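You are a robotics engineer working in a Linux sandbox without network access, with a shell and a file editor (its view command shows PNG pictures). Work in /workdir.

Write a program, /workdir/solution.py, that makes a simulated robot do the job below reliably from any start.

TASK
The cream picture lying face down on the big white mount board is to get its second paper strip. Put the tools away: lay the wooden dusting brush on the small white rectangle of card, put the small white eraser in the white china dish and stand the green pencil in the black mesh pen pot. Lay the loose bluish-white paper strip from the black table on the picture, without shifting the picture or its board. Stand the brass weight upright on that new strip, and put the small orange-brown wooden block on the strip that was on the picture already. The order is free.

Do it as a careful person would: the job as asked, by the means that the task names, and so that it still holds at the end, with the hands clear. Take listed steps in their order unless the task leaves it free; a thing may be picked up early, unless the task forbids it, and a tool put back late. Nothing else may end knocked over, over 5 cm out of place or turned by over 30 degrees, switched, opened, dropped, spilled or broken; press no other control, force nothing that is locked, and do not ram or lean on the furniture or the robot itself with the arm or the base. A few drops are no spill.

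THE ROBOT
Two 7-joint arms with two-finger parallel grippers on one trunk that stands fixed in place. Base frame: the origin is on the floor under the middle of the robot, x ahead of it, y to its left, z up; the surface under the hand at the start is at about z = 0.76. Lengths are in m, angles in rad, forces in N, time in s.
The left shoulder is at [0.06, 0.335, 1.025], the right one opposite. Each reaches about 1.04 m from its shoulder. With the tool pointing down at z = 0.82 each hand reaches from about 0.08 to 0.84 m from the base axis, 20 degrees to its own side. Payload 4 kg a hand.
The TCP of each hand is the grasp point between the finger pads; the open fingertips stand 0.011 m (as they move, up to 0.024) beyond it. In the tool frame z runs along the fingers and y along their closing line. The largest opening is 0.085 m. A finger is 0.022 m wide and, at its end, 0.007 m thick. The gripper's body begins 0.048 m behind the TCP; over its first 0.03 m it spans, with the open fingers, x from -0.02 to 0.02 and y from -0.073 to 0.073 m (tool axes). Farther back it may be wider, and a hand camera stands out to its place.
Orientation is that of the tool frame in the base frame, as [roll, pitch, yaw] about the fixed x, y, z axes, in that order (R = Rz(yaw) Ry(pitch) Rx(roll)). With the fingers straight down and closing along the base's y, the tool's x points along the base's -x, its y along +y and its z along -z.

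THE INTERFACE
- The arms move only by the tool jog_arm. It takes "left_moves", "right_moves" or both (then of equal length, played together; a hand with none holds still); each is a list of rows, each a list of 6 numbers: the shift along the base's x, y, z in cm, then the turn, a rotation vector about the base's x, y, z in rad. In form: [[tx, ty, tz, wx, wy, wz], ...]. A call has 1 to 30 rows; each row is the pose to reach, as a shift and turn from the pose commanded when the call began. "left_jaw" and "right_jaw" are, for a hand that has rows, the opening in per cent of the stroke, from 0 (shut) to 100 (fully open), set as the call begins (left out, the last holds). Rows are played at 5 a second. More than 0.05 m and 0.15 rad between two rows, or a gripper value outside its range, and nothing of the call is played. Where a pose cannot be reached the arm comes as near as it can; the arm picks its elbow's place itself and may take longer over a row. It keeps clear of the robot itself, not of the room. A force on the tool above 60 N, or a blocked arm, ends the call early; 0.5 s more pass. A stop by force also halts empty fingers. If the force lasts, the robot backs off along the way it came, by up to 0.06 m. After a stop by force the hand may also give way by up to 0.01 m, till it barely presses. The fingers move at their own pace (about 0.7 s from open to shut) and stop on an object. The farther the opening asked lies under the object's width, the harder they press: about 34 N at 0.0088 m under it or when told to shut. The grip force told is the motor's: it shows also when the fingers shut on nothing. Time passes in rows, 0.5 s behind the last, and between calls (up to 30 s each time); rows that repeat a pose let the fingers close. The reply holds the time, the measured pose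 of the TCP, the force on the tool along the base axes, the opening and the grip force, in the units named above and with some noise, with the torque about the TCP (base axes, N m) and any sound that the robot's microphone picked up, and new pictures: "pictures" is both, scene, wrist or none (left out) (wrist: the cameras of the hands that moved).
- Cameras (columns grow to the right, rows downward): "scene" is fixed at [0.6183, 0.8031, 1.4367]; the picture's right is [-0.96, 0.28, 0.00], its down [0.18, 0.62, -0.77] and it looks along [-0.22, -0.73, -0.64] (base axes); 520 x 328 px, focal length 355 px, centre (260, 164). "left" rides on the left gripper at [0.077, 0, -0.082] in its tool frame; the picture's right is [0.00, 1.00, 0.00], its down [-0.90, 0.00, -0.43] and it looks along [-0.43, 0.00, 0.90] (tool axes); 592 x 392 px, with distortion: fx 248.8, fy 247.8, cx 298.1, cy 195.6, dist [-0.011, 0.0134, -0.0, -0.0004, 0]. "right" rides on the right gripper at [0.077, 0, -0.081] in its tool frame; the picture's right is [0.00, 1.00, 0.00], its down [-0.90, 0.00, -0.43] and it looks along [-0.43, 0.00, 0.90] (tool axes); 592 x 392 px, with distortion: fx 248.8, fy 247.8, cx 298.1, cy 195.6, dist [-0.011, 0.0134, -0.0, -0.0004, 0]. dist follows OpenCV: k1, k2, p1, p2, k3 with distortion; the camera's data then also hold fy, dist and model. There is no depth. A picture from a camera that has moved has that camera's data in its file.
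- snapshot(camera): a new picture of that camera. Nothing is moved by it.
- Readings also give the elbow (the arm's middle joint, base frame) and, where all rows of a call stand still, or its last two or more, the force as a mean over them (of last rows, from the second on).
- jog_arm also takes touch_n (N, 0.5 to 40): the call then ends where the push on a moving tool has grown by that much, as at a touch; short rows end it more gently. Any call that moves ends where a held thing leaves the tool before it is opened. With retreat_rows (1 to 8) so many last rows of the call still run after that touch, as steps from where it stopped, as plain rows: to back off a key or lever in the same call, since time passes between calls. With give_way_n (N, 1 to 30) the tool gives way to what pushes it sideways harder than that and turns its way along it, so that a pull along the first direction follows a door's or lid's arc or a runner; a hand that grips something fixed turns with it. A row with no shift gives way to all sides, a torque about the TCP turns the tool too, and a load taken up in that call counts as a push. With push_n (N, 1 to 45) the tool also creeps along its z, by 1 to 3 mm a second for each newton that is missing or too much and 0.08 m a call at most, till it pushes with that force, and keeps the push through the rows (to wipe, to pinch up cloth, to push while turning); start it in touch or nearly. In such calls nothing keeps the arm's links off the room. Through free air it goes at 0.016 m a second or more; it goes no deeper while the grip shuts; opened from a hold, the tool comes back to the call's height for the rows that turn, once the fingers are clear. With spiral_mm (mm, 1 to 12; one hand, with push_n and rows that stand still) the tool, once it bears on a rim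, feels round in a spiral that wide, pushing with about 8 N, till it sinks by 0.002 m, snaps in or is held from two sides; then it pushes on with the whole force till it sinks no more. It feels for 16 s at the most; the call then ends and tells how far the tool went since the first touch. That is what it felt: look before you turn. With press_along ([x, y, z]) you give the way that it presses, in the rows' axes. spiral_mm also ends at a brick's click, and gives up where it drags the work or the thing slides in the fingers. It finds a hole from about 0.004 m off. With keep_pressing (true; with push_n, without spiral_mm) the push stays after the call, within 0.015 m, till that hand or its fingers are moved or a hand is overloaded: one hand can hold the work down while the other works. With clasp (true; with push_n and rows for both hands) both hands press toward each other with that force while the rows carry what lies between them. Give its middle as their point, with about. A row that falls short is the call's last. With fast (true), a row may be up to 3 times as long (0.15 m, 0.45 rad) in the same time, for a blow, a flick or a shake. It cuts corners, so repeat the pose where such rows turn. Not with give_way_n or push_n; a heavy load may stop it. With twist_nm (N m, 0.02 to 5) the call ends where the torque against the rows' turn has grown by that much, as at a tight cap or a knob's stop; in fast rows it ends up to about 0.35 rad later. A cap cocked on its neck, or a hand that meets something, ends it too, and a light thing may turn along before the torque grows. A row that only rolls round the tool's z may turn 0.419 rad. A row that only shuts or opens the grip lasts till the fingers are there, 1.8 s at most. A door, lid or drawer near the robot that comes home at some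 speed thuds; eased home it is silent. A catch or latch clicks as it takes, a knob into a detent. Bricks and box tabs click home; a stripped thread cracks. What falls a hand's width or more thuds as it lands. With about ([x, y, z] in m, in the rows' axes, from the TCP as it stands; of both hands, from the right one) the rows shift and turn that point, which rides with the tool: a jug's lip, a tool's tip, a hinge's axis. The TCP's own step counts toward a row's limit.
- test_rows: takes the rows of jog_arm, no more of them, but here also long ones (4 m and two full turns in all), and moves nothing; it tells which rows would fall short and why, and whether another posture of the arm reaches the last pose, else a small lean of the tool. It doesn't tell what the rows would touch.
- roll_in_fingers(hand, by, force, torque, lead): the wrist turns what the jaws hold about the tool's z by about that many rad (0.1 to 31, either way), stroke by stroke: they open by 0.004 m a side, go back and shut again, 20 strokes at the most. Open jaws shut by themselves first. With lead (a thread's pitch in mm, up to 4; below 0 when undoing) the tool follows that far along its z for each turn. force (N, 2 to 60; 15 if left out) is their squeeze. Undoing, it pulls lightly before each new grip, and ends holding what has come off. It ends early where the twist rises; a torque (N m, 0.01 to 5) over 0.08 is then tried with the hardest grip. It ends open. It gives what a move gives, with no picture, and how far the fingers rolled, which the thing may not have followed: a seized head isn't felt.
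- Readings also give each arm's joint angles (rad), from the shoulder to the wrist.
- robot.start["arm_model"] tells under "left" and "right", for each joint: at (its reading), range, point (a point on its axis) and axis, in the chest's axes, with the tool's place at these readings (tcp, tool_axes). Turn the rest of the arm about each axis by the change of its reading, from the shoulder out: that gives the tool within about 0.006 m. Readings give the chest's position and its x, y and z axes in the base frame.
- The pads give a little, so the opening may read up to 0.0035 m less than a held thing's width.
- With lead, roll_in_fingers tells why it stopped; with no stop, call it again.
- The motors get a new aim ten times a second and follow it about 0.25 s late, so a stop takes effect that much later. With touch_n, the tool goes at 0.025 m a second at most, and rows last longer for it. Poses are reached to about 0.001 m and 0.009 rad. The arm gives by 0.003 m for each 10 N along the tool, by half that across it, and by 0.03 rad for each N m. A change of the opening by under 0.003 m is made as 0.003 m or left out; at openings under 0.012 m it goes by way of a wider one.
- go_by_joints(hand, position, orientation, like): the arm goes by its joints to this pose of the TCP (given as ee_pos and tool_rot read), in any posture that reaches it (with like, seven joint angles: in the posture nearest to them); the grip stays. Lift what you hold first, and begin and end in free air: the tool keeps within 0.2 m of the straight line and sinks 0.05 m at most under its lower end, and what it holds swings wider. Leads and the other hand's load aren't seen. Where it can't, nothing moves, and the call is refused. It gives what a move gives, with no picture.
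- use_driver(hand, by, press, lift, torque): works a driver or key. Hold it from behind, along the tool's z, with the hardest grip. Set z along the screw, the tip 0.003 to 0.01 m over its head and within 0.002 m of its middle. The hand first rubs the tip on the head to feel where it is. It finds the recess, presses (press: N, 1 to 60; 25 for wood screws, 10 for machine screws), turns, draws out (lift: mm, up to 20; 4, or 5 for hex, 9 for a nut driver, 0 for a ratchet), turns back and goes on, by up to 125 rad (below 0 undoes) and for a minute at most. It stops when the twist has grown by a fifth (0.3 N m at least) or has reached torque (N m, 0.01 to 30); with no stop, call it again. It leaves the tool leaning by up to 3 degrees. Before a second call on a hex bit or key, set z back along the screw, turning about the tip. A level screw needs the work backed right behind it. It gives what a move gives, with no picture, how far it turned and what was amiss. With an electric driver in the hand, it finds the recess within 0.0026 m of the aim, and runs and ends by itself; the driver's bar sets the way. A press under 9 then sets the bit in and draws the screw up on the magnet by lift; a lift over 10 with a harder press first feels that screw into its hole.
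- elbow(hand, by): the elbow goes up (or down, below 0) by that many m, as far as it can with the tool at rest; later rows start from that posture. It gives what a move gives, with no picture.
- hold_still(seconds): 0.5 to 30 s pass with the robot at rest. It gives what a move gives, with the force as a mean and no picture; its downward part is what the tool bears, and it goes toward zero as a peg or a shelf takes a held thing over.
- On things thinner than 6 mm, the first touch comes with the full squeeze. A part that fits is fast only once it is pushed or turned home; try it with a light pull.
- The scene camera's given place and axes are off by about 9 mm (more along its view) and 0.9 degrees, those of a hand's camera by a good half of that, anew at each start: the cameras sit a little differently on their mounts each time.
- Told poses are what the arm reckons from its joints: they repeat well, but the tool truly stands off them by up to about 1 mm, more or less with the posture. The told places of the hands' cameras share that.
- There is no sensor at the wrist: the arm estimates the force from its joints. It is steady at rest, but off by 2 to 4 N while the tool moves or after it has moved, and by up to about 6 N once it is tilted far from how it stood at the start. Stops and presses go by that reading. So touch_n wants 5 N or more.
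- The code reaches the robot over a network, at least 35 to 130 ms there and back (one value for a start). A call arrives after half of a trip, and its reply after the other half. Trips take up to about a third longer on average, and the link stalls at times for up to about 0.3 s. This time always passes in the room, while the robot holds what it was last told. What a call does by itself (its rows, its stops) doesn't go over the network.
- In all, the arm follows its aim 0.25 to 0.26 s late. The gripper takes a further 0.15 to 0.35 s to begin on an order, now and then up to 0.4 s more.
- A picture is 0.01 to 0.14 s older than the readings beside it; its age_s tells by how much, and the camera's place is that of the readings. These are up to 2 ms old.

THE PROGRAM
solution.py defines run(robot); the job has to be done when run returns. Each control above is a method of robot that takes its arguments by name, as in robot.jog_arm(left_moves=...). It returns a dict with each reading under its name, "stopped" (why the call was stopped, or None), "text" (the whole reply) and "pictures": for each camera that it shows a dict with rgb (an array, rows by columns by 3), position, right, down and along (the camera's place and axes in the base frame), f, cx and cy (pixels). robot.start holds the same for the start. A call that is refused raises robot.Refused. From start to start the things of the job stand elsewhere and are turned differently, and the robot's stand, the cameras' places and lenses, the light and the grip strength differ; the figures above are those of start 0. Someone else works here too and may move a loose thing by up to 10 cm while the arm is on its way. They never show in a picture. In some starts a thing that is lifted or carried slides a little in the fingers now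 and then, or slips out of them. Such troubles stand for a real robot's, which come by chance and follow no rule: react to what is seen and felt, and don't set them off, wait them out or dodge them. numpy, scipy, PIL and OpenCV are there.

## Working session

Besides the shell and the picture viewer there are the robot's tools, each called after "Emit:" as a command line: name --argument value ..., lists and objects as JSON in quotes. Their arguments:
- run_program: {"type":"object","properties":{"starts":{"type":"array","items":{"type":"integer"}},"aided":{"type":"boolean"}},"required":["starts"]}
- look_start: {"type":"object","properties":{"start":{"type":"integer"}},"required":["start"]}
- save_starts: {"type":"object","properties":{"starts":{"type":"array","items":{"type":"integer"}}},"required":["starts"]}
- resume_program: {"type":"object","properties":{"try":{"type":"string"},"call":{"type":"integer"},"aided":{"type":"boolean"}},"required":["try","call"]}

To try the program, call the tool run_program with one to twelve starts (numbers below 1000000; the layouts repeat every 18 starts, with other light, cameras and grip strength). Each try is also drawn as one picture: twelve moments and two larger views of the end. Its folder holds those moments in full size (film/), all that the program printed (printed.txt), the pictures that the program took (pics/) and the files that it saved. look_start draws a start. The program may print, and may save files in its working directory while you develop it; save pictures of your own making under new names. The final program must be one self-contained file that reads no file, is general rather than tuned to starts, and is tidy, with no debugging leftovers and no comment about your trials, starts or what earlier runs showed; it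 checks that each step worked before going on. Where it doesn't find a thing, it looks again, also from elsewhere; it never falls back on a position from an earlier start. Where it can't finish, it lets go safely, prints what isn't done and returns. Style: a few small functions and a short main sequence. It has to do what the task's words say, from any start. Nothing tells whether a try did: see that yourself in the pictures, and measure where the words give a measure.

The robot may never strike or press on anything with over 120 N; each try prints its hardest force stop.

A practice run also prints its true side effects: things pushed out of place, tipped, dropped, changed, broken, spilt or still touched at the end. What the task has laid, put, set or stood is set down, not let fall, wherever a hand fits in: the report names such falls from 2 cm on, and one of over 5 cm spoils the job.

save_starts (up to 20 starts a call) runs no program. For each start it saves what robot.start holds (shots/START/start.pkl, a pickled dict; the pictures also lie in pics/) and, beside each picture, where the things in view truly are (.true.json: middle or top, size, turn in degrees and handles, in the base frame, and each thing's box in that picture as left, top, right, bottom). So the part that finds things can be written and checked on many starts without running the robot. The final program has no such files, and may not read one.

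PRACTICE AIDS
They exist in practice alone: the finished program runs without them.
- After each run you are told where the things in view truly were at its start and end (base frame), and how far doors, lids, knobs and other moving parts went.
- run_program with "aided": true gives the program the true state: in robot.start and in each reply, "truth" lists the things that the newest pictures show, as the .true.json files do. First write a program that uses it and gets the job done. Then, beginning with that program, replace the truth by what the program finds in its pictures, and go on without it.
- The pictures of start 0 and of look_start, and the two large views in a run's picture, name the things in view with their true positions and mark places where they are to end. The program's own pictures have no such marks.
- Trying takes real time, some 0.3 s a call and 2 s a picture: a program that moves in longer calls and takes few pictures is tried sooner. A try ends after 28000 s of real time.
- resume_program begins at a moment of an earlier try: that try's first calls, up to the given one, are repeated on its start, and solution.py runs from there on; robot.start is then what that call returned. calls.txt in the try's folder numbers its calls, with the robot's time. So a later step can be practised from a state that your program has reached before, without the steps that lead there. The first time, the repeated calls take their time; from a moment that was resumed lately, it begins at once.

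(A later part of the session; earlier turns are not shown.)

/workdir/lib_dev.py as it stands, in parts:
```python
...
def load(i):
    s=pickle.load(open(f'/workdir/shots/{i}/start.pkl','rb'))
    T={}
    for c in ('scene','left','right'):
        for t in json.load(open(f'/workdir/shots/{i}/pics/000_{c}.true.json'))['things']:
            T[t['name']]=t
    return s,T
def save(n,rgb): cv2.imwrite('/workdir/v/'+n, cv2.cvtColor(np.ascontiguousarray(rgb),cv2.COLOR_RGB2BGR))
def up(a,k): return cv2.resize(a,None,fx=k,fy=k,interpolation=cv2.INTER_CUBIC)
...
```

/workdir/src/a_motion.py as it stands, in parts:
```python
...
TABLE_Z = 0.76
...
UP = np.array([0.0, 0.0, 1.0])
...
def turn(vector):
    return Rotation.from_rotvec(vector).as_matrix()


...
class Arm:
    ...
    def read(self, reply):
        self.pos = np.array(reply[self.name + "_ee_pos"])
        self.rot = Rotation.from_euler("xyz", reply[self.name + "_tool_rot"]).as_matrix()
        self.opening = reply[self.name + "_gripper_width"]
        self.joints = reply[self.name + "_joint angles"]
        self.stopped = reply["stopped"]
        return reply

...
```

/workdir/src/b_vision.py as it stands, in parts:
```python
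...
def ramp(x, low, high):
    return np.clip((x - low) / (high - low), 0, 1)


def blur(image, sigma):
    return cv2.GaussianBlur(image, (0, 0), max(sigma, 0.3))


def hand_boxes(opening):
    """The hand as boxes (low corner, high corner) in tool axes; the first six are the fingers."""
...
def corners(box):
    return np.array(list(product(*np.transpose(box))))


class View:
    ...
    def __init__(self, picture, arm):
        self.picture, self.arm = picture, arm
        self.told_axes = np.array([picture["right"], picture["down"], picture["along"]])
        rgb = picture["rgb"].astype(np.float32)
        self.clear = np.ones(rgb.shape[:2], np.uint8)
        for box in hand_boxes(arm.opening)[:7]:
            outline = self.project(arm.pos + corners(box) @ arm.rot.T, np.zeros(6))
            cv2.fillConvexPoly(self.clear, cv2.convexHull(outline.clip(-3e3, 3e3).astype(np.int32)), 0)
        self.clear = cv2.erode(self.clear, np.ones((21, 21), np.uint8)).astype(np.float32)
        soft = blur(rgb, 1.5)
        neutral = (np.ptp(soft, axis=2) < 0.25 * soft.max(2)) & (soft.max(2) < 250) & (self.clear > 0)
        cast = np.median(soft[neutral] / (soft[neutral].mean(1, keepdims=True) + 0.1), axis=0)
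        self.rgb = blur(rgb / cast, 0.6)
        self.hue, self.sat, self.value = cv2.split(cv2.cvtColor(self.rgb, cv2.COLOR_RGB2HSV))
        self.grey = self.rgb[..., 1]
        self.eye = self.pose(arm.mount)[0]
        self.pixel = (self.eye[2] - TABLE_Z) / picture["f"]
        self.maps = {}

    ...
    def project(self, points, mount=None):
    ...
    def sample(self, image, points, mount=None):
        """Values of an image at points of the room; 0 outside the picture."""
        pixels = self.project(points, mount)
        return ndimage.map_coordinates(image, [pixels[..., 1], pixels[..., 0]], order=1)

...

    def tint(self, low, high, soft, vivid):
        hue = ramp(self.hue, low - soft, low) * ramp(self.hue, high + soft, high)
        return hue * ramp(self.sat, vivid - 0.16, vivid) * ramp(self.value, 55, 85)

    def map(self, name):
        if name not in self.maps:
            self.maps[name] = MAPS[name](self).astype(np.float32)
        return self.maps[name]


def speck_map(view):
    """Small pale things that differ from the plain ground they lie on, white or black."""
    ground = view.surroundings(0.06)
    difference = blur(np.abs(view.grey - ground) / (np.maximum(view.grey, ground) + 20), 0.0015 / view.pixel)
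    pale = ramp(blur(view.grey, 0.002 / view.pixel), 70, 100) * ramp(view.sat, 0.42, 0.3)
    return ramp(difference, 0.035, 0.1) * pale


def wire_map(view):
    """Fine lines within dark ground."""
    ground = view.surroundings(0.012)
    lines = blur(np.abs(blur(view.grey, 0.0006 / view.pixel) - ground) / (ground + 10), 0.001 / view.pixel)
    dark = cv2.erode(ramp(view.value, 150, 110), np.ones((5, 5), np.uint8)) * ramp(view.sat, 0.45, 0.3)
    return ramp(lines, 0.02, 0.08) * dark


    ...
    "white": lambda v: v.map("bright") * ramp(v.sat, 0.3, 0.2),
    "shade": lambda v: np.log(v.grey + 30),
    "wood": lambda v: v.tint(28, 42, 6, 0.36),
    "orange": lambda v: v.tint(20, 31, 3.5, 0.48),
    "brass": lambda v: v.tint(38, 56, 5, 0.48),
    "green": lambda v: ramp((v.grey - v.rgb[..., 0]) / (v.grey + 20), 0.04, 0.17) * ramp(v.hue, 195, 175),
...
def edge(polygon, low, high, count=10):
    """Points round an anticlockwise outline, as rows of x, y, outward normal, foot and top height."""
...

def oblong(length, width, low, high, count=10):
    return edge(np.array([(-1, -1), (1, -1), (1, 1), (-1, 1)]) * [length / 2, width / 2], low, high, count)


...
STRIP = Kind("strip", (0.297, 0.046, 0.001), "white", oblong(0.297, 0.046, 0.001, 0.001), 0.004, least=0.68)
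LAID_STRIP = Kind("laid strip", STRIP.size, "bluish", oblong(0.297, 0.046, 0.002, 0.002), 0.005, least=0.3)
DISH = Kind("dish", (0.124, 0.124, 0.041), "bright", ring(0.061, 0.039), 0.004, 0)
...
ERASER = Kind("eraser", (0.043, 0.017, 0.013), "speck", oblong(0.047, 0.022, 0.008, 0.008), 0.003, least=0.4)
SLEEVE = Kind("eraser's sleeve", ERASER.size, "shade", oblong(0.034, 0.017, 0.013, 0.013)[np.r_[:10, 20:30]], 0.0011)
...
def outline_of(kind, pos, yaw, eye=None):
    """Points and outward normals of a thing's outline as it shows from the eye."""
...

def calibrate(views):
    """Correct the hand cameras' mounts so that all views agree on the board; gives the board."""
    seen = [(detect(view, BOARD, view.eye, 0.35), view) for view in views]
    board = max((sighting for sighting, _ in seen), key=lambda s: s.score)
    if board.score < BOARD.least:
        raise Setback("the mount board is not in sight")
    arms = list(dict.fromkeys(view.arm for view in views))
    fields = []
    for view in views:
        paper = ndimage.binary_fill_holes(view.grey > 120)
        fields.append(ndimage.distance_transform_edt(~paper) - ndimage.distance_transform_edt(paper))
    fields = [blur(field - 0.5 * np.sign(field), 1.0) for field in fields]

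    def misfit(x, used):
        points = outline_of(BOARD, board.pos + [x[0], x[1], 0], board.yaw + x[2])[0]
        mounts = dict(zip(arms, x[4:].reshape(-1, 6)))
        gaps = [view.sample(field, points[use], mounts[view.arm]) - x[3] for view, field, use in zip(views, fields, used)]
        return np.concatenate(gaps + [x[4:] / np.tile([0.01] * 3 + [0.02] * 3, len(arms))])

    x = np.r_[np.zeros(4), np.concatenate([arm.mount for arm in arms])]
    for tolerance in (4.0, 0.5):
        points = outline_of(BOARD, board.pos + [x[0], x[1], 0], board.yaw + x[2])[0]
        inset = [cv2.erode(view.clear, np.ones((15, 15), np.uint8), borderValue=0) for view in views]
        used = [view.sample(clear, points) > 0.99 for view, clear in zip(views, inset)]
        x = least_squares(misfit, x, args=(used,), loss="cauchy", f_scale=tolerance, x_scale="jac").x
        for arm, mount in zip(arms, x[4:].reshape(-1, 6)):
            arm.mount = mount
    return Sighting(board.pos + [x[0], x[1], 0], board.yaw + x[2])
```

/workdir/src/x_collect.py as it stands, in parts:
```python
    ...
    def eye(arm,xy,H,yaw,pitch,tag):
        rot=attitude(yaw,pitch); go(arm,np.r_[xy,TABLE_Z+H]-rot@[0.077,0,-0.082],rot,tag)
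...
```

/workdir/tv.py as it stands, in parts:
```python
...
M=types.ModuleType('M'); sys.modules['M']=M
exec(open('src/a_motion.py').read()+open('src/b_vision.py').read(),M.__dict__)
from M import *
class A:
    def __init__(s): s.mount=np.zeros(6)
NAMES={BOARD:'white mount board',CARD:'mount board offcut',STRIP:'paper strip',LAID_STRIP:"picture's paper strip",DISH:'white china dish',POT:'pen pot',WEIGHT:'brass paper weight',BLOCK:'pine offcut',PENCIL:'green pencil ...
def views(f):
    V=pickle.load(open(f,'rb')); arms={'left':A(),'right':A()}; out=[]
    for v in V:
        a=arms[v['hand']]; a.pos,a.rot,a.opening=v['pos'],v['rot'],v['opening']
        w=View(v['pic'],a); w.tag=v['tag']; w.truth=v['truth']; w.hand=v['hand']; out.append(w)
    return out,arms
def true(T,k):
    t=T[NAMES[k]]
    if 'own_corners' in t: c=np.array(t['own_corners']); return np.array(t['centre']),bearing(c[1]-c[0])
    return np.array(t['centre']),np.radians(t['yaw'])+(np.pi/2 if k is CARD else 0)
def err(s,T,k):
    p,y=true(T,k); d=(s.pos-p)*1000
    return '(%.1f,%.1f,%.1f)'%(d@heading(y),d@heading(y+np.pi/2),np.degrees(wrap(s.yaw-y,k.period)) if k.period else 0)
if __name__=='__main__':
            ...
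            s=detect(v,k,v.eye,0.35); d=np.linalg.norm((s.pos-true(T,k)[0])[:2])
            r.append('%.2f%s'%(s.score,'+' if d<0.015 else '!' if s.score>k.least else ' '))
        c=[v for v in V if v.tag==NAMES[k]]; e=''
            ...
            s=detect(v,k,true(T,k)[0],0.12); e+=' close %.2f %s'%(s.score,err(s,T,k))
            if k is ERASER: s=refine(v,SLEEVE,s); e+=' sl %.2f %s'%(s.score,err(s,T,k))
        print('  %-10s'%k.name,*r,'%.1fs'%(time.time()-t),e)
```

View /workdir/v/m.png

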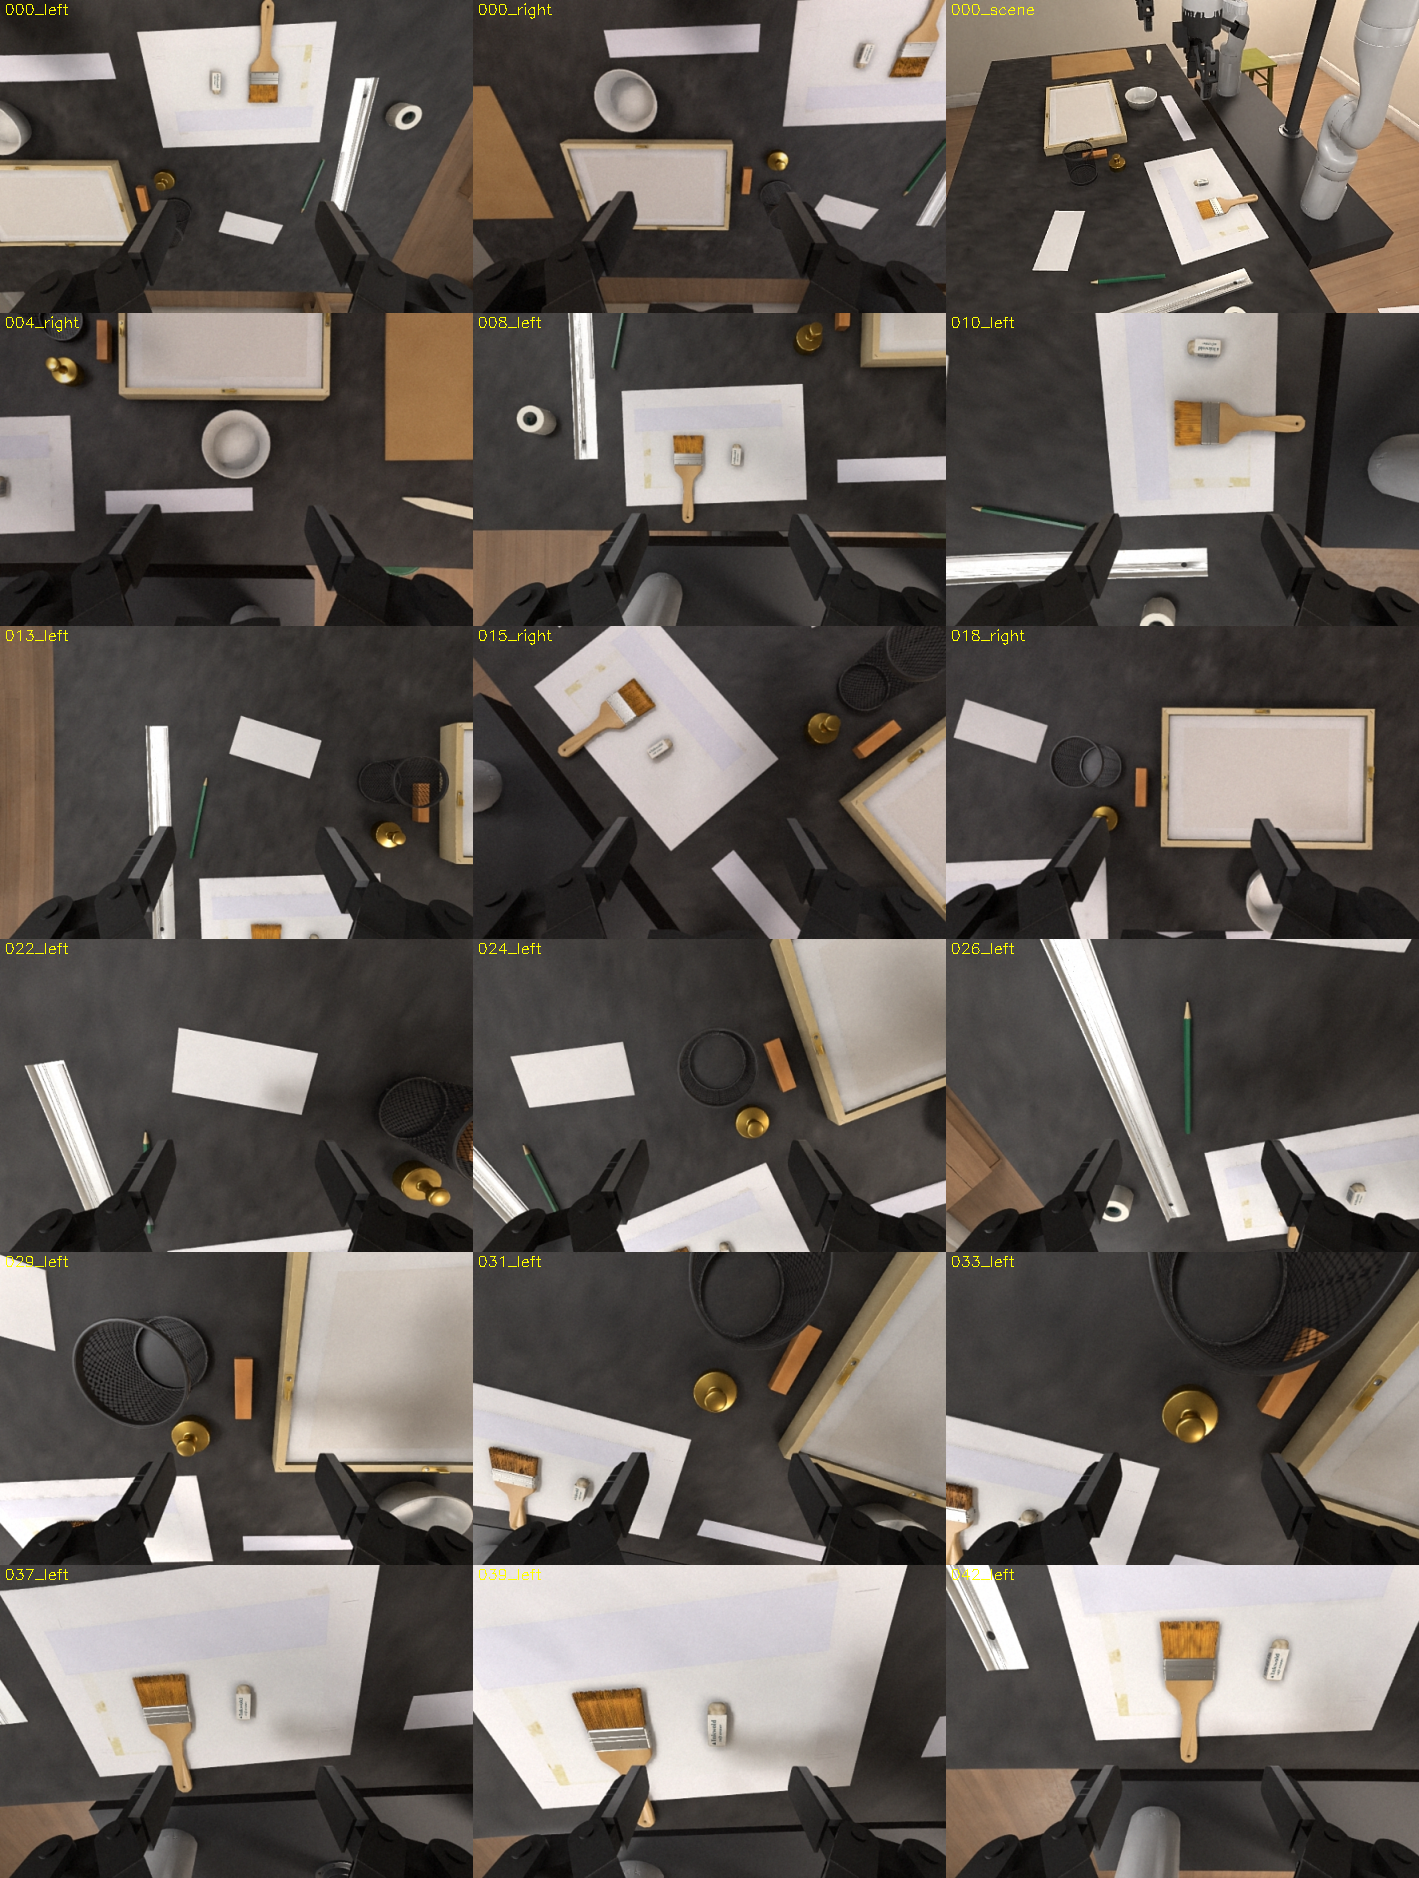

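```bash
cd /workdir; python3 -c "
from lib_dev import *
s,T=load(0)
for h in ('left','right'):
  for k,v in s['arm_model'][h].items():
    try: print(h,k,np.round(np.array(v,float),3).tolist())
    except Exception as e: print(h,k,v)
for i in range(18):
    s,T=load(i); f=lambda n:('%.2f,%.2f,%4d'%(*T[n]['centre'][:2],T[n].get('yaw',0)) if n in T else 'none')
    print(i,*[n[:5]+' '+f(n) for n in ('white mount board','eraser','white china dish','flat dusting brush','mount board offcut','pine offcut','brass paper weight','green pencil','pen pot')])
"
cat > te.py <<'E'
from tv import *
rows=[]
for s in (0,8,17,6):
    V,arms=views(f'runs/008_start{s}/views.pkl'); calibrate([v for v in V if v.tag.startswith('s')]); T=V[-1].truth; p,y=true(T,ERASER); r=[]
    for v in V:
        if v.tag in('eraser','sv_side','sv_board','flat dusting brush') or (v.tag in('sv_near','start') and v.hand=='left'):
            g=np.arange(-0.045,0.045,0.0005); P=np.stack(np.meshgrid(p[0]+g,p[1]+g,[0.77],indexing='ij'),-1)[:,:,0]
            r.append(np.dstack([v.sample(v.rgb[...,c],P) for c in range(3)]).clip(0,255).astype('u1'))
    rows.append(np.hstack(r))
save('m.png',np.vstack(rows))
E
python3 te.py
```

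```text
left at [-0.049, 0.12, -0.393, 1.54, 0.046, 1.491, 2.798]
left range [[-3.054, 3.054], [-2.199, 2.199], [-3.054, 3.054], [0.035, 2.531], [-3.054, 3.054], [-2.042, 2.042], [-3.054, 3.054]]
left point [[0.06, 0.33, -0.128], [0.06, 0.335, 0.0], [0.085, 0.343, 0.209], [0.108, 0.338, 0.418], [0.301, 0.262, 0.402], [0.4, 0.226, 0.393], [0.4, 0.226, 0.226]]
left axis [[0.0, 0.0, -1.0], [-0.049, 0.999, 0.0], [0.12, 0.006, 0.993], [0.334, 0.942, -0.046], [0.938, -0.337, -0.08], [0.338, 0.941, 0.0], [0.0, 0.0, -1.0]]
left slides [0.0, 0.0, 0.0, 0.0, 0.0, 0.0, 0.0]
left tcp [0.4, 0.226, 0.084]
left tool_axes [[-1.0, 0.001, 0.0], [0.001, 1.0, 0.0], [0.0, 0.0, -1.0]]
right at [0.232, 0.318, -0.389, 1.259, 0.12, 1.586, 2.541]
right range [[-3.054, 3.054], [-2.199, 2.199], [-3.054, 3.054], [0.035, 2.531], [-3.054, 3.054], [-2.042, 2.042], [-3.054, 3.054]]
right point [[0.06, -0.33, -0.128], [0.061, -0.335, 0.0], [0.127, -0.326, 0.2], [0.187, -0.306, 0.4], [0.355, -0.183, 0.405], [0.442, -0.123, 0.406], [0.443, -0.123, 0.239]]
right axis [[0.0, 0.0, 1.0], [-0.23, 0.973, 0.0], [-0.304, -0.072, -0.95], [-0.563, 0.818, 0.118], [-0.825, -0.565, -0.016], [-0.566, 0.825, -0.001], [-0.002, 0.001, 1.0]]
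right slides [0.0, 0.0, 0.0, 0.0, 0.0, 0.0, 0.0]
right tcp [0.443, -0.123, 0.097]
right tool_axes [[-1.0, 0.0, -0.002], [0.0, 1.0, -0.001], [0.002, -0.001, -1.0]]
0 white 0.38,0.22, -88 erase 0.36,0.17,  -4 white 0.44,-0.29,-168 flat  0.31,0.27,   0 mount 0.76,0.25, 163 pine  0.65,-0.03,  -1 brass 0.58,0.04,-160 green 0.61,0.41, -11 pen p 0.69,0.05, 148
1 white 0.43,0.27, -88 erase 0.40,0.19,-162 white 0.49,-0.18, -16 flat  0.36,0.32,   0 mount 0.72,0.28,  -5 pine  0.64,0.03,-127 brass 0.47,-0.02, 175 green 0.57,0.35, -80 pen p 0.78,0.10,  51
2 white 0.43,0.32, -88 erase 0.37,0.24,  78 white 0.51,-0.14, -90 flat  0.36,0.37,   0 mount 0.74,0.44,  45 pine  0.75,0.31,  36 brass 0.59,0.08, -68 green 0.62,0.26,  71 pen p 0.79,0.20,-114
3 white 0.48,0.22, -88 erase 0.43,0.18, 133 white 0.53,-0.29,  -1 flat  0.41,0.27,   0 mount 0.77,0.34,   5 pine  0.67,0.22,-117 brass 0.54,-0.02, -54 green 0.74,0.11,  86 pen p 0.86,0.11, 160
4 white 0.38,0.22, -88 erase 0.33,0.20,  57 white 0.40,-0.42,  97 flat  0.31,0.27,   0 mount 0.78,0.30, 149 pine  0.59,-0.01, -87 brass 0.43,-0.13,   2 green 0.57,0.24, 108 pen p 0.71,0.07, -81
5 white 0.43,0.27, -88 erase 0.38,0.19,  80 white 0.49,-0.23,  79 flat  0.36,0.32,   0 mount 0.83,0.36, 174 pine  0.63,0.11,  -2 brass 0.54,-0.08, -98 green 0.65,0.34,  71 pen p 0.76,0.22,-142
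6 white 0.38,0.17, -88 erase 0.33,0.09,-142 white 0.40,-0.46,-175 flat  0.31,0.22,   0 mount 0.75,0.30,-124 pine  0.57,0.08, 172 brass 0.44,-0.18,  59 green 0.58,0.28, -79 pen p 0.73,0.03,-120
7 white 0.43,0.32, -88 erase 0.41,0.25,  48 white 0.50,-0.17,   9 flat  0.36,0.37,   0 mount 0.68,0.46, 120 pine  0.60,0.10, -53 brass 0.49,0.03, -74 green 0.70,0.28,  -5 pen p 0.82,0.17, 106
8 white 0.48,0.22, -88 erase 0.45,0.17,   5 white 0.53,-0.20, -85 flat  0.41,0.27,   0 mount 0.87,0.27,-174 pine  0.64,0.20, -37 brass 0.64,0.09,  79 green 0.78,0.38,-176 pen p 0.84,0.07, -56
9 white 0.38,0.22, -88 erase 0.35,0.17,  56 white 0.36,-0.47,  96 flat  0.31,0.27,   0 mount 0.76,0.23,  61 pine  0.40,-0.02, -94 brass 0.61,0.10,  39 green 0.63,0.39,  -5 pen p 0.72,0.02, 134
10 white 0.38,0.37, -88 erase 0.36,0.32,-100 white 0.45,-0.15,  74 flat  0.31,0.42,   0 mount 0.78,0.44, -21 pine  0.56,0.32,  80 brass 0.42,0.04,-161 green 0.60,0.54, 173 pen p 0.73,0.24, 100
11 white 0.48,0.17, -88 erase 0.46,0.14,-106 white 0.54,-0.24, 104 flat  0.41,0.22,   0 mount 0.87,0.27, -30 pine  0.67,-0.00,-140 brass 0.68,0.13,  33 green 0.69,0.23,   1 pen p 0.81,0.04, 114
12 white 0.38,0.27, -88 erase 0.34,0.24,-109 white 0.44,-0.25,   3 flat  0.31,0.32,   0 mount 0.66,0.33,  99 pine  0.62,0.19,  87 brass 0.41,0.05,-167 green 0.69,0.45,-159 pen p 0.78,0.08,  88
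13 white 0.38,0.27, -88 erase 0.37,0.20,  98 white 0.28,-0.36,   5 flat  0.31,0.32,   0 mount 0.64,0.27, 100 pine  0.50,0.03,   1 brass 0.48,-0.04, 104 green 0.77,0.41,-147 pen p 0.77,0.12, -60
14 white 0.43,0.37, -88 erase 0.39,0.28, -68 white 0.48,-0.17, -91 flat  0.36,0.42,   0 mount 0.83,0.42,-155 pine  0.67,0.33, 103 brass 0.52,0.11,  84 green 0.60,0.49,-112 pen p 0.83,0.24,-170
15 white 0.43,0.27, -88 erase 0.42,0.26, 179 white 0.48,-0.20, 172 flat  0.36,0.32,   0 mount 0.82,0.33, -74 pine  0.74,0.18,  75 brass 0.59,0.06, 124 green 0.73,0.45,   5 pen p 0.83,0.09, 150
16 white 0.48,0.22, -88 erase 0.43,0.11,  -3 white 0.48,-0.42, 134 flat  0.41,0.27,   0 mount 0.89,0.32,  52 pine  0.67,0.31,-130 brass 0.74,0.11, -69 green 0.81,0.20,-166 pen p 0.84,0.08,  53
17 white 0.53,0.32, -88 erase 0.48,0.30,-143 white 0.59,-0.25,-165 flat  0.46,0.37,   0 mount 0.90,0.32, 115 pine  0.55,0.08, 132 brass 0.64,-0.01,   7 green 0.69,0.41,  78 pen p 0.77,0.12,  60
```

View /workdir/v/m.png

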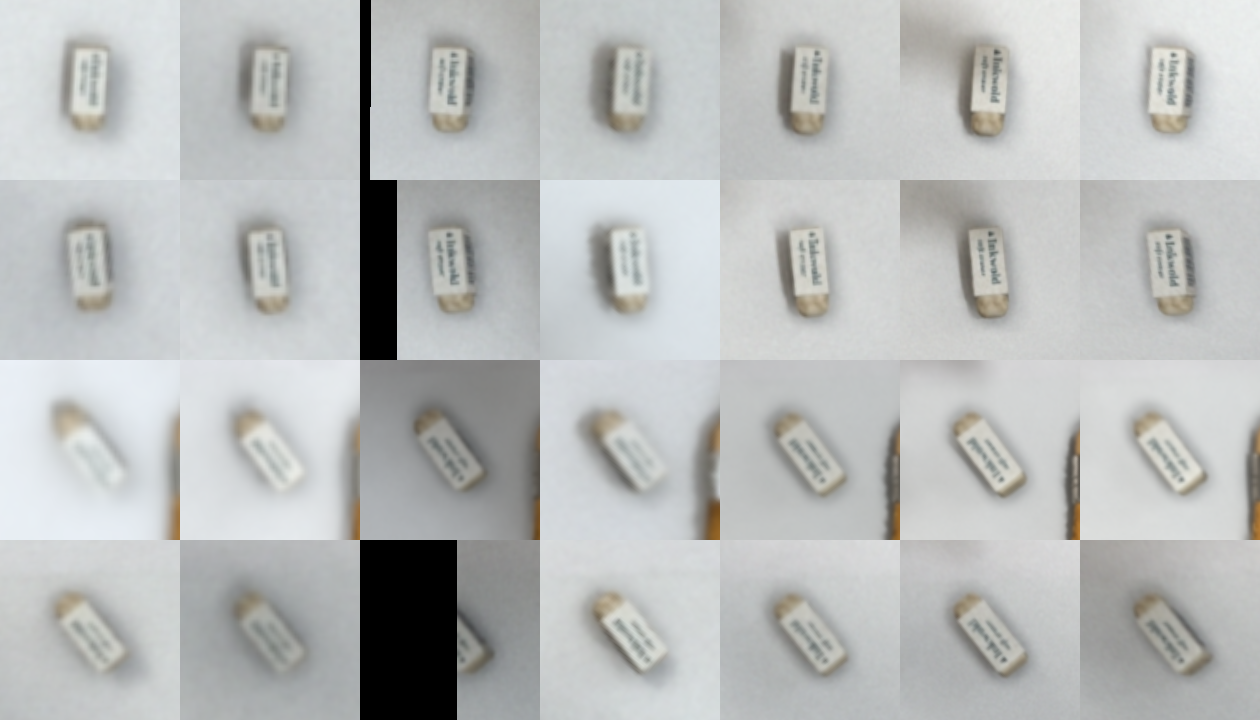

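```bash
cd /workdir; cp src/b_vision.py v/b_vision_old.py; python3 - <<'E'
s=open('src/b_vision.py').read()
a=s.index('def speck_map'); b=s.index('def wire_map')
s=s[:a]+'''def speck_map(view):
    """Small pale things that differ from the plain ground they lie on, white or black."""
    shade = np.log(blur(view.grey, 0.0007 / view.pixel) + 20)
    window = cv2.getStructuringElement(cv2.MORPH_ELLIPSE, (int(min(0.026 / view.pixel, 61)) | 1,) * 2)
    spread = cv2.morphologyEx(shade, cv2.MORPH_CLOSE, window) - cv2.morphologyEx(shade, cv2.MORPH_OPEN, window)
    return ramp(spread, 0.07, 0.18) * ramp(view.grey, 50, 80) * ramp(view.sat, 0.42, 0.32)


'''+s[b:]
s=s.replace('''    "shade": lambda v: np.log(v.grey + 30),
''','''    "beige": lambda v: v.tint(26, 44, 8, 0.08, 0.2),
''')
s=s.replace('''    def tint(self, low, high, soft, vivid):
        hue = ramp(self.hue, low - soft, low) * ramp(self.hue, high + soft, high)
        return hue * ramp(self.sat, vivid - 0.16, vivid) * ramp(self.value, 55, 85)''','''    def tint(self, low, high, soft, dull, vivid):
        hue = ramp(self.hue, low - soft, low) * ramp(self.hue, high + soft, high)
        return hue * ramp(self.sat, dull, vivid) * ramp(self.value, 55, 85)''')
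s=s.replace('v.tint(28, 42, 6, 0.36)','v.tint(28, 42, 6, 0.2, 0.36)').replace('v.tint(20, 31, 3.5, 0.48)','v.tint(20, 31, 3.5, 0.32, 0.48)').replace('v.tint(38, 56, 5, 0.48)','v.tint(38, 56, 5, 0.32, 0.48)')
s=s.replace('''        for box in hand_boxes(arm.opening)[:7]:
            outline = self.project(arm.pos + corners(box) @ arm.rot.T, np.zeros(6))
''','''        for points in [corners(box) for box in hand_boxes(arm.opening)[:7]] + arm.load:
            outline = self.project(arm.pos + points @ arm.rot.T, np.zeros(6))
''')
a=s.index('def oblong'); b=s.index('def calibrate')
s=s[:a]+'''def oblong(length, width, low, high, shift=0.0, count=10):
    return edge(np.array([(-1, -1), (1, -1), (1, 1), (-1, 1)]) * [length / 2, width / 2] + [shift, 0], low, high, count)


def ring(radius, low, high, sense=1):
    angles = sense * np.linspace(0, 2 * np.pi, 60, endpoint=False)
    return edge(radius * np.c_[np.cos(angles), np.sin(angles)], low, high, 1)


def mirrored(side, low, high):
    return edge([(x, -y) for x, y in side] + side[::-1], low, high, 4)


@dataclass(eq=False)
class Kind:
    """What a thing looks like: its size, and its outlines under the names of the maps they stand out on."""
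    name: str
    size: tuple
    parts: dict
    grain: float
    least: float
    period: float = np.pi

    @property
    def radius(self):
        return np.hypot(*self.size[:2]) / 2 if self.period else self.size[0] / 2


@dataclass
class Sighting:
    pos: np.ndarray
    yaw: float
    score: float = 1.0

    def at(self, along, across=0.0, up=0.0):
        return self.pos + turn(UP * self.yaw) @ [along, across, up]


BRUSH_WOOD = [(-0.088, 0.005), (-0.077, 0.011), (-0.055, 0.0107), (-0.027, 0.0085), (0.001, 0.0115),
              (0.018, 0.026), (0.0275, 0.027)]
BRUSH_HAIR = [(0.052, 0.0275), (0.0875, 0.0295)]
BOARD = Kind("board", (0.365, 0.234, 0.002), {"bright": oblong(0.365, 0.234, 0.001, 0.001, count=25)}, 0.006, 0.62)
CARD = Kind("card", (0.17, 0.08, 0.001), {"bright": oblong(0.17, 0.08, 0.001, 0.001)}, 0.004, 0.66)
STRIP = Kind("loose strip", (0.297, 0.046, 0.001), {"white": oblong(0.297, 0.046, 0.001, 0.001)}, 0.004, 0.68)
OLD_STRIP = Kind("first strip", STRIP.size, {"bluish": oblong(0.297, 0.046, 0.002, 0.002)}, 0.005, 0.3)
NEW_STRIP = Kind("second strip", STRIP.size, OLD_STRIP.parts, 0.005, 0.3)
DISH = Kind("dish", (0.124, 0.124, 0.041), {"bright": ring(0.061, 0.039, 0.039)}, 0.004, 0.5, 0)
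POT = Kind("pen pot", (0.08, 0.08, 0.098),
           {"wire": np.r_[ring(0.0425, 0.097, 0.097), ring(0.0345, 0.003, 0.003, -1)]}, 0.0035, 0.25, 0)
WEIGHT = Kind("weight", (0.05, 0.05, 0.044), {"brass": ring(0.0245, 0.003, 0.013)}, 0.003, 0.45, 0)
BLOCK = Kind("block", (0.075, 0.02, 0.014), {"orange": oblong(0.075, 0.02, 0.002, 0.014)}, 0.003, 0.5)
PENCIL = Kind("pencil", (0.17, 0.008, 0.008), {"green": oblong(0.149, 0.0075, 0.004, 0.004, -0.0105),
              "beige": oblong(0.014, 0.006, 0.004, 0.004, 0.071, 2)}, 0.0025, 0.4, 2 * np.pi)
ERASER = Kind("eraser", (0.043, 0.017, 0.013), {"speck": oblong(0.047, 0.022, 0.008, 0.008),
              "beige": oblong(0.012, 0.016, 0.009, 0.009, 0.016, 3)}, 0.003, 0.4, 2 * np.pi)
BRUSH = Kind("brush", (0.175, 0.058, 0.01),
             {"wood": np.r_[mirrored(BRUSH_WOOD, 0.003, 0.009), mirrored(BRUSH_HAIR, 0.003, 0.008)]},
             0.003, 0.5, 2 * np.pi)


def outline_at(outline, pos, yaw, eye=None):
    """Points and outward normals of an outline in the room, as it shows from the eye."""
    spin = turn(UP * yaw)[:, :2].T
    points, normals = outline[:, :2] @ spin + pos, outline[:, 2:4] @ spin
    low, high = outline[:, 4:].T
    near_side = 0.5 if eye is None else ramp(((eye - points) * normals).sum(1), -0.005, 0.005)
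    points[:, 2] += high + (low - high) * near_side
    return points, normals


def search(view, kind, centre, radius, allowed):
    """The best rough match of a thing's outlines on a grid over the table."""
    cell = kind.grain
    half = int(kind.radius / cell) + 4
    count = int(radius / cell) + half
    steps = np.arange(-count, count + 1) * cell
    grid = np.stack(np.meshgrid(centre[0] + steps, centre[1] + steps, [TABLE_Z], indexing="ij"), -1)[:, :, 0]
    layers = []
    for name, outline in kind.parts.items():
        image = blur(view.map(name), 0.6 * cell / view.pixel) * view.clear
        heights = outline[:, 4:].mean(1)
        layers += [(view.sample(image, grid + UP * z) / len(outline), outline[heights == z]) for z in set(heights)]
    places = grid[half:-half, half:-half]
    barred = 0 if allowed is None else 9.0 * ~allowed(places)
    best = Sighting(places[0, 0], 0.0, -1.0)
    for yaw in np.linspace(0, kind.period, int(kind.period * half / 2) + 1, endpoint=False):
        score = -barred
        for layer, outline in layers:
            points, normals = outline_at(outline, 0, yaw)
            kernel = np.zeros((2 * half + 1,) * 2, np.float32)
            for sign in (1, -1):
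                np.add.at(kernel, tuple(np.rint(points / cell - sign * normals).astype(int).T[:2] + half), sign)
            score = score + cv2.matchTemplate(layer, kernel, cv2.TM_CCORR) / len(kind.parts)
        top = np.unravel_index(score.argmax(), score.shape)
        if score[top] > best.score:
            best = Sighting(places[top], yaw, score[top])
    return best


def refine(view, kind, rough):
    """Shift and turn a match to where the contrast across its outlines is greatest."""
    images = [blur(view.map(name), 0.6 * kind.grain / view.pixel) for name in kind.parts]

    def placed(x):
        x = x * kind.grain
        return Sighting(rough.at(x[0], x[1]), rough.yaw + x[2] / kind.radius * (kind.period > 0))

    def contrast(image, outline, sighting):
        points, normals = outline_at(outline, sighting.pos, sighting.yaw, view.eye)
        pairs = np.array([points - normals * kind.grain, points + normals * kind.grain])
        (inner, outer), seen = view.sample(image, pairs), view.sample(view.clear, pairs).min(0)
        return (inner - outer) @ seen / max(seen.sum(), 0.7 * len(seen))

    def loss(x):
        return 2e-4 * (x @ x) - np.mean([contrast(*part, placed(x)) for part in zip(images, kind.parts.values())])

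    fit = minimize(loss, np.zeros(3), method="Nelder-Mead",
                   options={"initial_simplex": np.r_[np.zeros((1, 3)), np.eye(3)], "xatol": 0.03, "fatol": 1e-3})
    best = placed(fit.x)
    best.score = -fit.fun
    return best


def detect(view, kind, centre, radius, allowed=None):
    rough = search(view, kind, centre, radius, allowed)
    return refine(view, kind, rough) if rough.score > 0.4 * kind.least else rough


'''+s[b:]
s=s.replace('outline_of(BOARD, ','outline_at(BOARD.parts["bright"], ')
open('src/b_vision.py','w').write(s)
s=open('tv.py').read()
s=s.replace('s.mount=np.zeros(6)','s.mount=np.zeros(6); s.load=[]').replace('LAID_STRIP','OLD_STRIP').replace("            if k is ERASER: s=refine(v,SLEEVE,s); e+=' sl %.2f %s'%(s.score,err(s,T,k))\n","")
s=s.replace("if k.period else 0)","if k.period else 0)").replace("'+' if d<0.015 else '!' if s.score>k.least else ' '","'+' if d<0.012 else '!' if s.score>k.least else ' '")
open('tv.py','w').write(s)
E
python3 tv.py runs/008_start{0,8}/views.pkl > v/o1.txt & python3 tv.py runs/008_start{17,6}/views.pkl > v/o2.txt; wait; cat v/o1.txt v/o2.txt
```

```text
runs/008_start0/views.pkl board (-0.1,-0.1,0.4) 0.6s {'left': [-3.3, -3.5, -3.6, -2.1, 8.5, 4.1], 'right': [2.1, 1.4, -3.2, 0.3, 4.4, 3.4]}
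  board      0.88+ 0.64+ 0.25  0.87+ 0.55  0.15  0.86+ 0.45  0.3s 
  card       0.47  0.34  0.44  0.44  0.33  0.87+ 0.07  0.53  0.2s  close 0.88 (0.6,-0.2,0.0)
  loose strip 0.73! 0.93+ 0.86+ 0.72! 0.34  0.31  0.44  0.26  0.6s  close 0.85 (0.3,0.1,0.0)
  first strip 0.61+ 0.92! 0.86! 0.74+ 0.47! 0.00  0.67+ 0.33! 0.3s 
  dish       0.28  0.85+ 0.85+ 0.21  0.28  0.23  0.26  0.13  0.1s  close 0.73 (-0.2,0.6,0.0)
  pen pot    0.18  0.25+ 0.17  0.10  0.08  0.33+ 0.18  0.57+ 0.2s  close 0.62 (-0.1,1.2,0.0)
  weight     0.53+ 0.51+ 0.40  0.59+ 0.14  0.73! 0.63+ 0.14+ 0.2s  close 0.79 (3.4,0.0,0.0) close 0.72 (5.5,0.6,0.0)
  block      0.18  0.69+ 0.46+ 0.21  0.19  0.74+ 0.82+ 0.80+ 0.3s  close 0.83 (-0.9,-0.4,0.5)
  pencil     0.21  0.32  0.27  0.17  0.62+ 0.56+ 0.35  0.19  2.6s  close 0.69 (1.3,0.1,0.2)
  eraser     0.43+ 0.47+ 0.47! 0.42! 0.53+ 0.18  0.48+ 0.31  0.7s  close 0.62 (0.1,-3.6,8.2) close 0.62 (0.2,-3.3,7.8)
  brush      0.87+ 0.31  0.33  0.82+ 0.87+ 0.23  0.80+ 0.35  2.0s  close 0.83 (-1.1,-0.5,-0.0)
runs/008_start8/views.pkl board (0.5,0.2,0.4) 0.5s {'left': [-5.3, -1.8, 1.6, 3.0, -1.1, 2.5], 'right': [-4.4, -6.2, 1.9, 11.5, -0.5, -4.3]}
  board      0.85+ 0.81+ 0.24  0.87+ 0.54  0.50+ 0.87+ 0.56  0.3s 
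  card       0.48  0.44  0.43  0.44  0.32  0.89+ 0.07  0.27  0.2s  close 0.90 (-0.1,0.3,-0.3)
  loose strip 0.68! 0.82+ 0.85+ 0.41  0.33  0.76! 0.42  0.29  0.7s  close 0.71 (0.2,0.5,0.0)
  first strip 0.64+ 0.76! 0.87! 0.73+ 0.47! 0.34! 0.63+ 0.27  0.3s 
  dish       0.27  0.74+ 0.86+ 0.21  0.24  0.19  0.29  0.66+ 0.1s  close 0.84 (1.0,-0.1,0.0)
  pen pot    0.07  0.19  0.09  0.09  0.08  0.36+ 0.17  0.49+ 0.2s  close 0.63 (0.3,-0.1,0.0)
  weight     0.42+ 0.56+ 0.17  0.68+ 0.15  0.74+ 0.79+ 0.65+ 0.1s  close 0.74 (1.6,1.1,0.0) close 0.78 (2.6,1.2,0.0)
  block      0.68+ 0.12  0.02  0.83+ 0.90+ 0.83+ 0.81+ 0.72+ 0.3s  close 0.83 (-0.3,-0.3,-0.2)
  pencil     0.00  0.20  0.30  0.44+ 0.64+ 0.62+ 0.15  0.24  2.4s  close 0.66 (1.1,-0.8,-0.0)
  eraser     0.42+ 0.36  0.61! 0.44+ 0.58+ 0.31  0.48+ 0.48! 0.6s  close 0.64 (0.9,-2.8,6.5) close 0.61 (1.2,-2.2,4.1)
  brush      0.85+ 0.55+ 0.21  0.82+ 0.88+ 0.31  0.78+ 0.28  1.8s  close 0.85 (0.1,-1.1,0.0)
runs/008_start17/views.pkl board (0.2,-0.2,0.4) 0.6s {'left': [2.0, -6.3, -4.8, 6.0, 9.2, 7.5], 'right': [0.9, 2.8, -10.8, -1.5, 1.3, -10.0]}
  board      0.75+ 0.42  0.13  0.83+ 0.50  0.14  0.82+ 0.25  0.3s 
  card       0.42  0.44  0.30  0.44  0.37  0.85+ 0.44  0.43  0.2s  close 0.87 (0.6,0.9,0.1)
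  loose strip 0.42  0.80+ 0.76+ 0.74! 0.33  0.47  0.42  0.81+ 0.6s  close 0.84 (1.0,0.2,0.1)
  first strip 0.36+ 0.83! 0.82! 0.68+ 0.52! 0.45! 0.70+ 0.83! 0.3s 
  dish       0.25  0.75+ 0.73+ 0.27  0.30  0.16  0.20  0.81+ 0.1s  close 0.76 (0.9,1.1,0.0)
  pen pot    0.09  0.06  0.17  0.32+ 0.07  0.45+ 0.40+ 0.43+ 0.2s  close 0.59 (-1.7,-0.2,0.0)
  weight     0.17  0.56+ 0.46+ 0.63+ 0.12  0.65+ 0.50+ 0.66+ 0.2s  close 0.82 (-3.9,-1.4,0.0) close 0.75 (-5.8,-0.8,0.0)
  block      0.61+ 0.67+ 0.23  0.74+ 0.18  0.06  0.84+ 0.08  0.4s  close 0.82 (1.0,1.6,0.1)
  pencil     0.18  0.26  0.28  0.53+ 0.59+ 0.52+ 0.16  0.19  2.6s  close 0.69 (2.2,-0.4,0.1)
  eraser     0.37+ 0.37  0.23  0.39+ 0.55+ 0.47! 0.49+ 0.39  0.7s  close 0.47 (1.0,3.2,-4.1) close 0.43 (0.8,2.8,-1.3)
  brush      0.66+ 0.31  0.09  0.79+ 0.87+ 0.65+ 0.76+ 0.17  2.0s  close 0.82 (-1.1,-1.5,-0.1)
runs/008_start6/views.pkl board (-0.1,0.1,0.4) 0.5s {'left': [5.1, 2.5, -4.2, -1.2, -4.5, -0.3], 'right': [-1.9, -6.6, -9.6, 7.0, -7.4, -5.2]}
  board      0.89+ 0.83+ 0.24  0.87+ 0.53  0.27  0.86+ 0.44  0.3s 
  card       0.31  0.45  0.31  0.37  0.33  0.85+ 0.44  0.43  0.2s  close 0.85 (0.7,-0.0,-0.5)
  loose strip 0.73! 0.87+ 0.83+ 0.66  0.33  0.47  0.43  0.36  0.7s  close 0.84 (0.5,0.5,0.1)
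  first strip 0.60+ 0.83! 0.83! 0.72+ 0.48! 0.00  0.60+ 0.02  0.3s 
  dish       0.21  0.78+ 0.82+ 0.27  0.28  0.23  0.23  0.26  0.1s  close 0.78 (-0.6,-0.5,0.0)
  pen pot    0.09  0.08  0.17  0.08  0.08  0.40+ 0.16  0.59+ 0.2s  close 0.57 (0.7,0.8,0.0)
  weight     0.14  0.69+ 0.69+ 0.17+ 0.13  0.00  0.15  0.61+ 0.1s  close 0.69 (3.1,0.7,0.0) close 0.70 (4.7,1.3,0.0)
  block      0.68+ 0.24  0.16  0.81+ 0.05  0.30  0.83+ 0.14  0.3s  close 0.82 (0.8,0.7,0.0)
  pencil     0.47+ 0.21  0.24  0.57+ 0.63+ 0.49+ 0.46+ 0.33  2.4s  close 0.70 (1.3,-0.5,0.4)
  eraser     0.48+ 0.50+ 0.51! 0.41! 0.32  0.30  0.50+ 0.45! 0.6s  close 0.51 (0.2,2.4,-0.8) close 0.49 (0.1,2.5,-0.3)
  brush      0.89+ 0.19  0.19  0.81+ 0.87+ 0.19  0.80+ 0.19  1.8s  close 0.83 (-0.8,-1.2,0.1)
```

```bash
cd /workdir; cat > te.py <<'E'
from tv import *
rows=[];rows2=[]
for s in (0,8,17,6):
    V,arms=views(f'runs/008_start{s}/views.pkl'); calibrate([v for v in V if v.tag.startswith('s')]); T=V[-1].truth; r=[]
    for v in V:
        if v.tag=='brass paper weight':
            p,y=true(T,WEIGHT); c=v.project(p).astype(int); im=up(np.pad(v.rgb.clip(0,255).astype('u1'),((50,50),(50,50),(0,0)))[c[1]:c[1]+100,c[0]:c[0]+100],3)
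            for rad,z in((0.025,0),(0.025,0.016),(0.0105,0.036)):
                for q in v.project(outline_at(ring(rad,z,z),np.r_[p[:2],0.76],0)[0][::2]):
                    u,w=((q-c+50.5)*3-0.5).astype(int); im[w:w+2,u:u+2]=(0,255,255) if z else (255,0,255)
            r.append(im)
    v=[v for v in V if v.tag=='eraser'][0]
    for m in('speck','beige'): r.append(np.dstack([cv2.resize(v.map(m),(453,300))*255]*3).astype('u1'))
    rows.append(np.hstack(r))
save('m.png',np.vstack(rows))
E
python3 te.py
```

```text
(no output)
```

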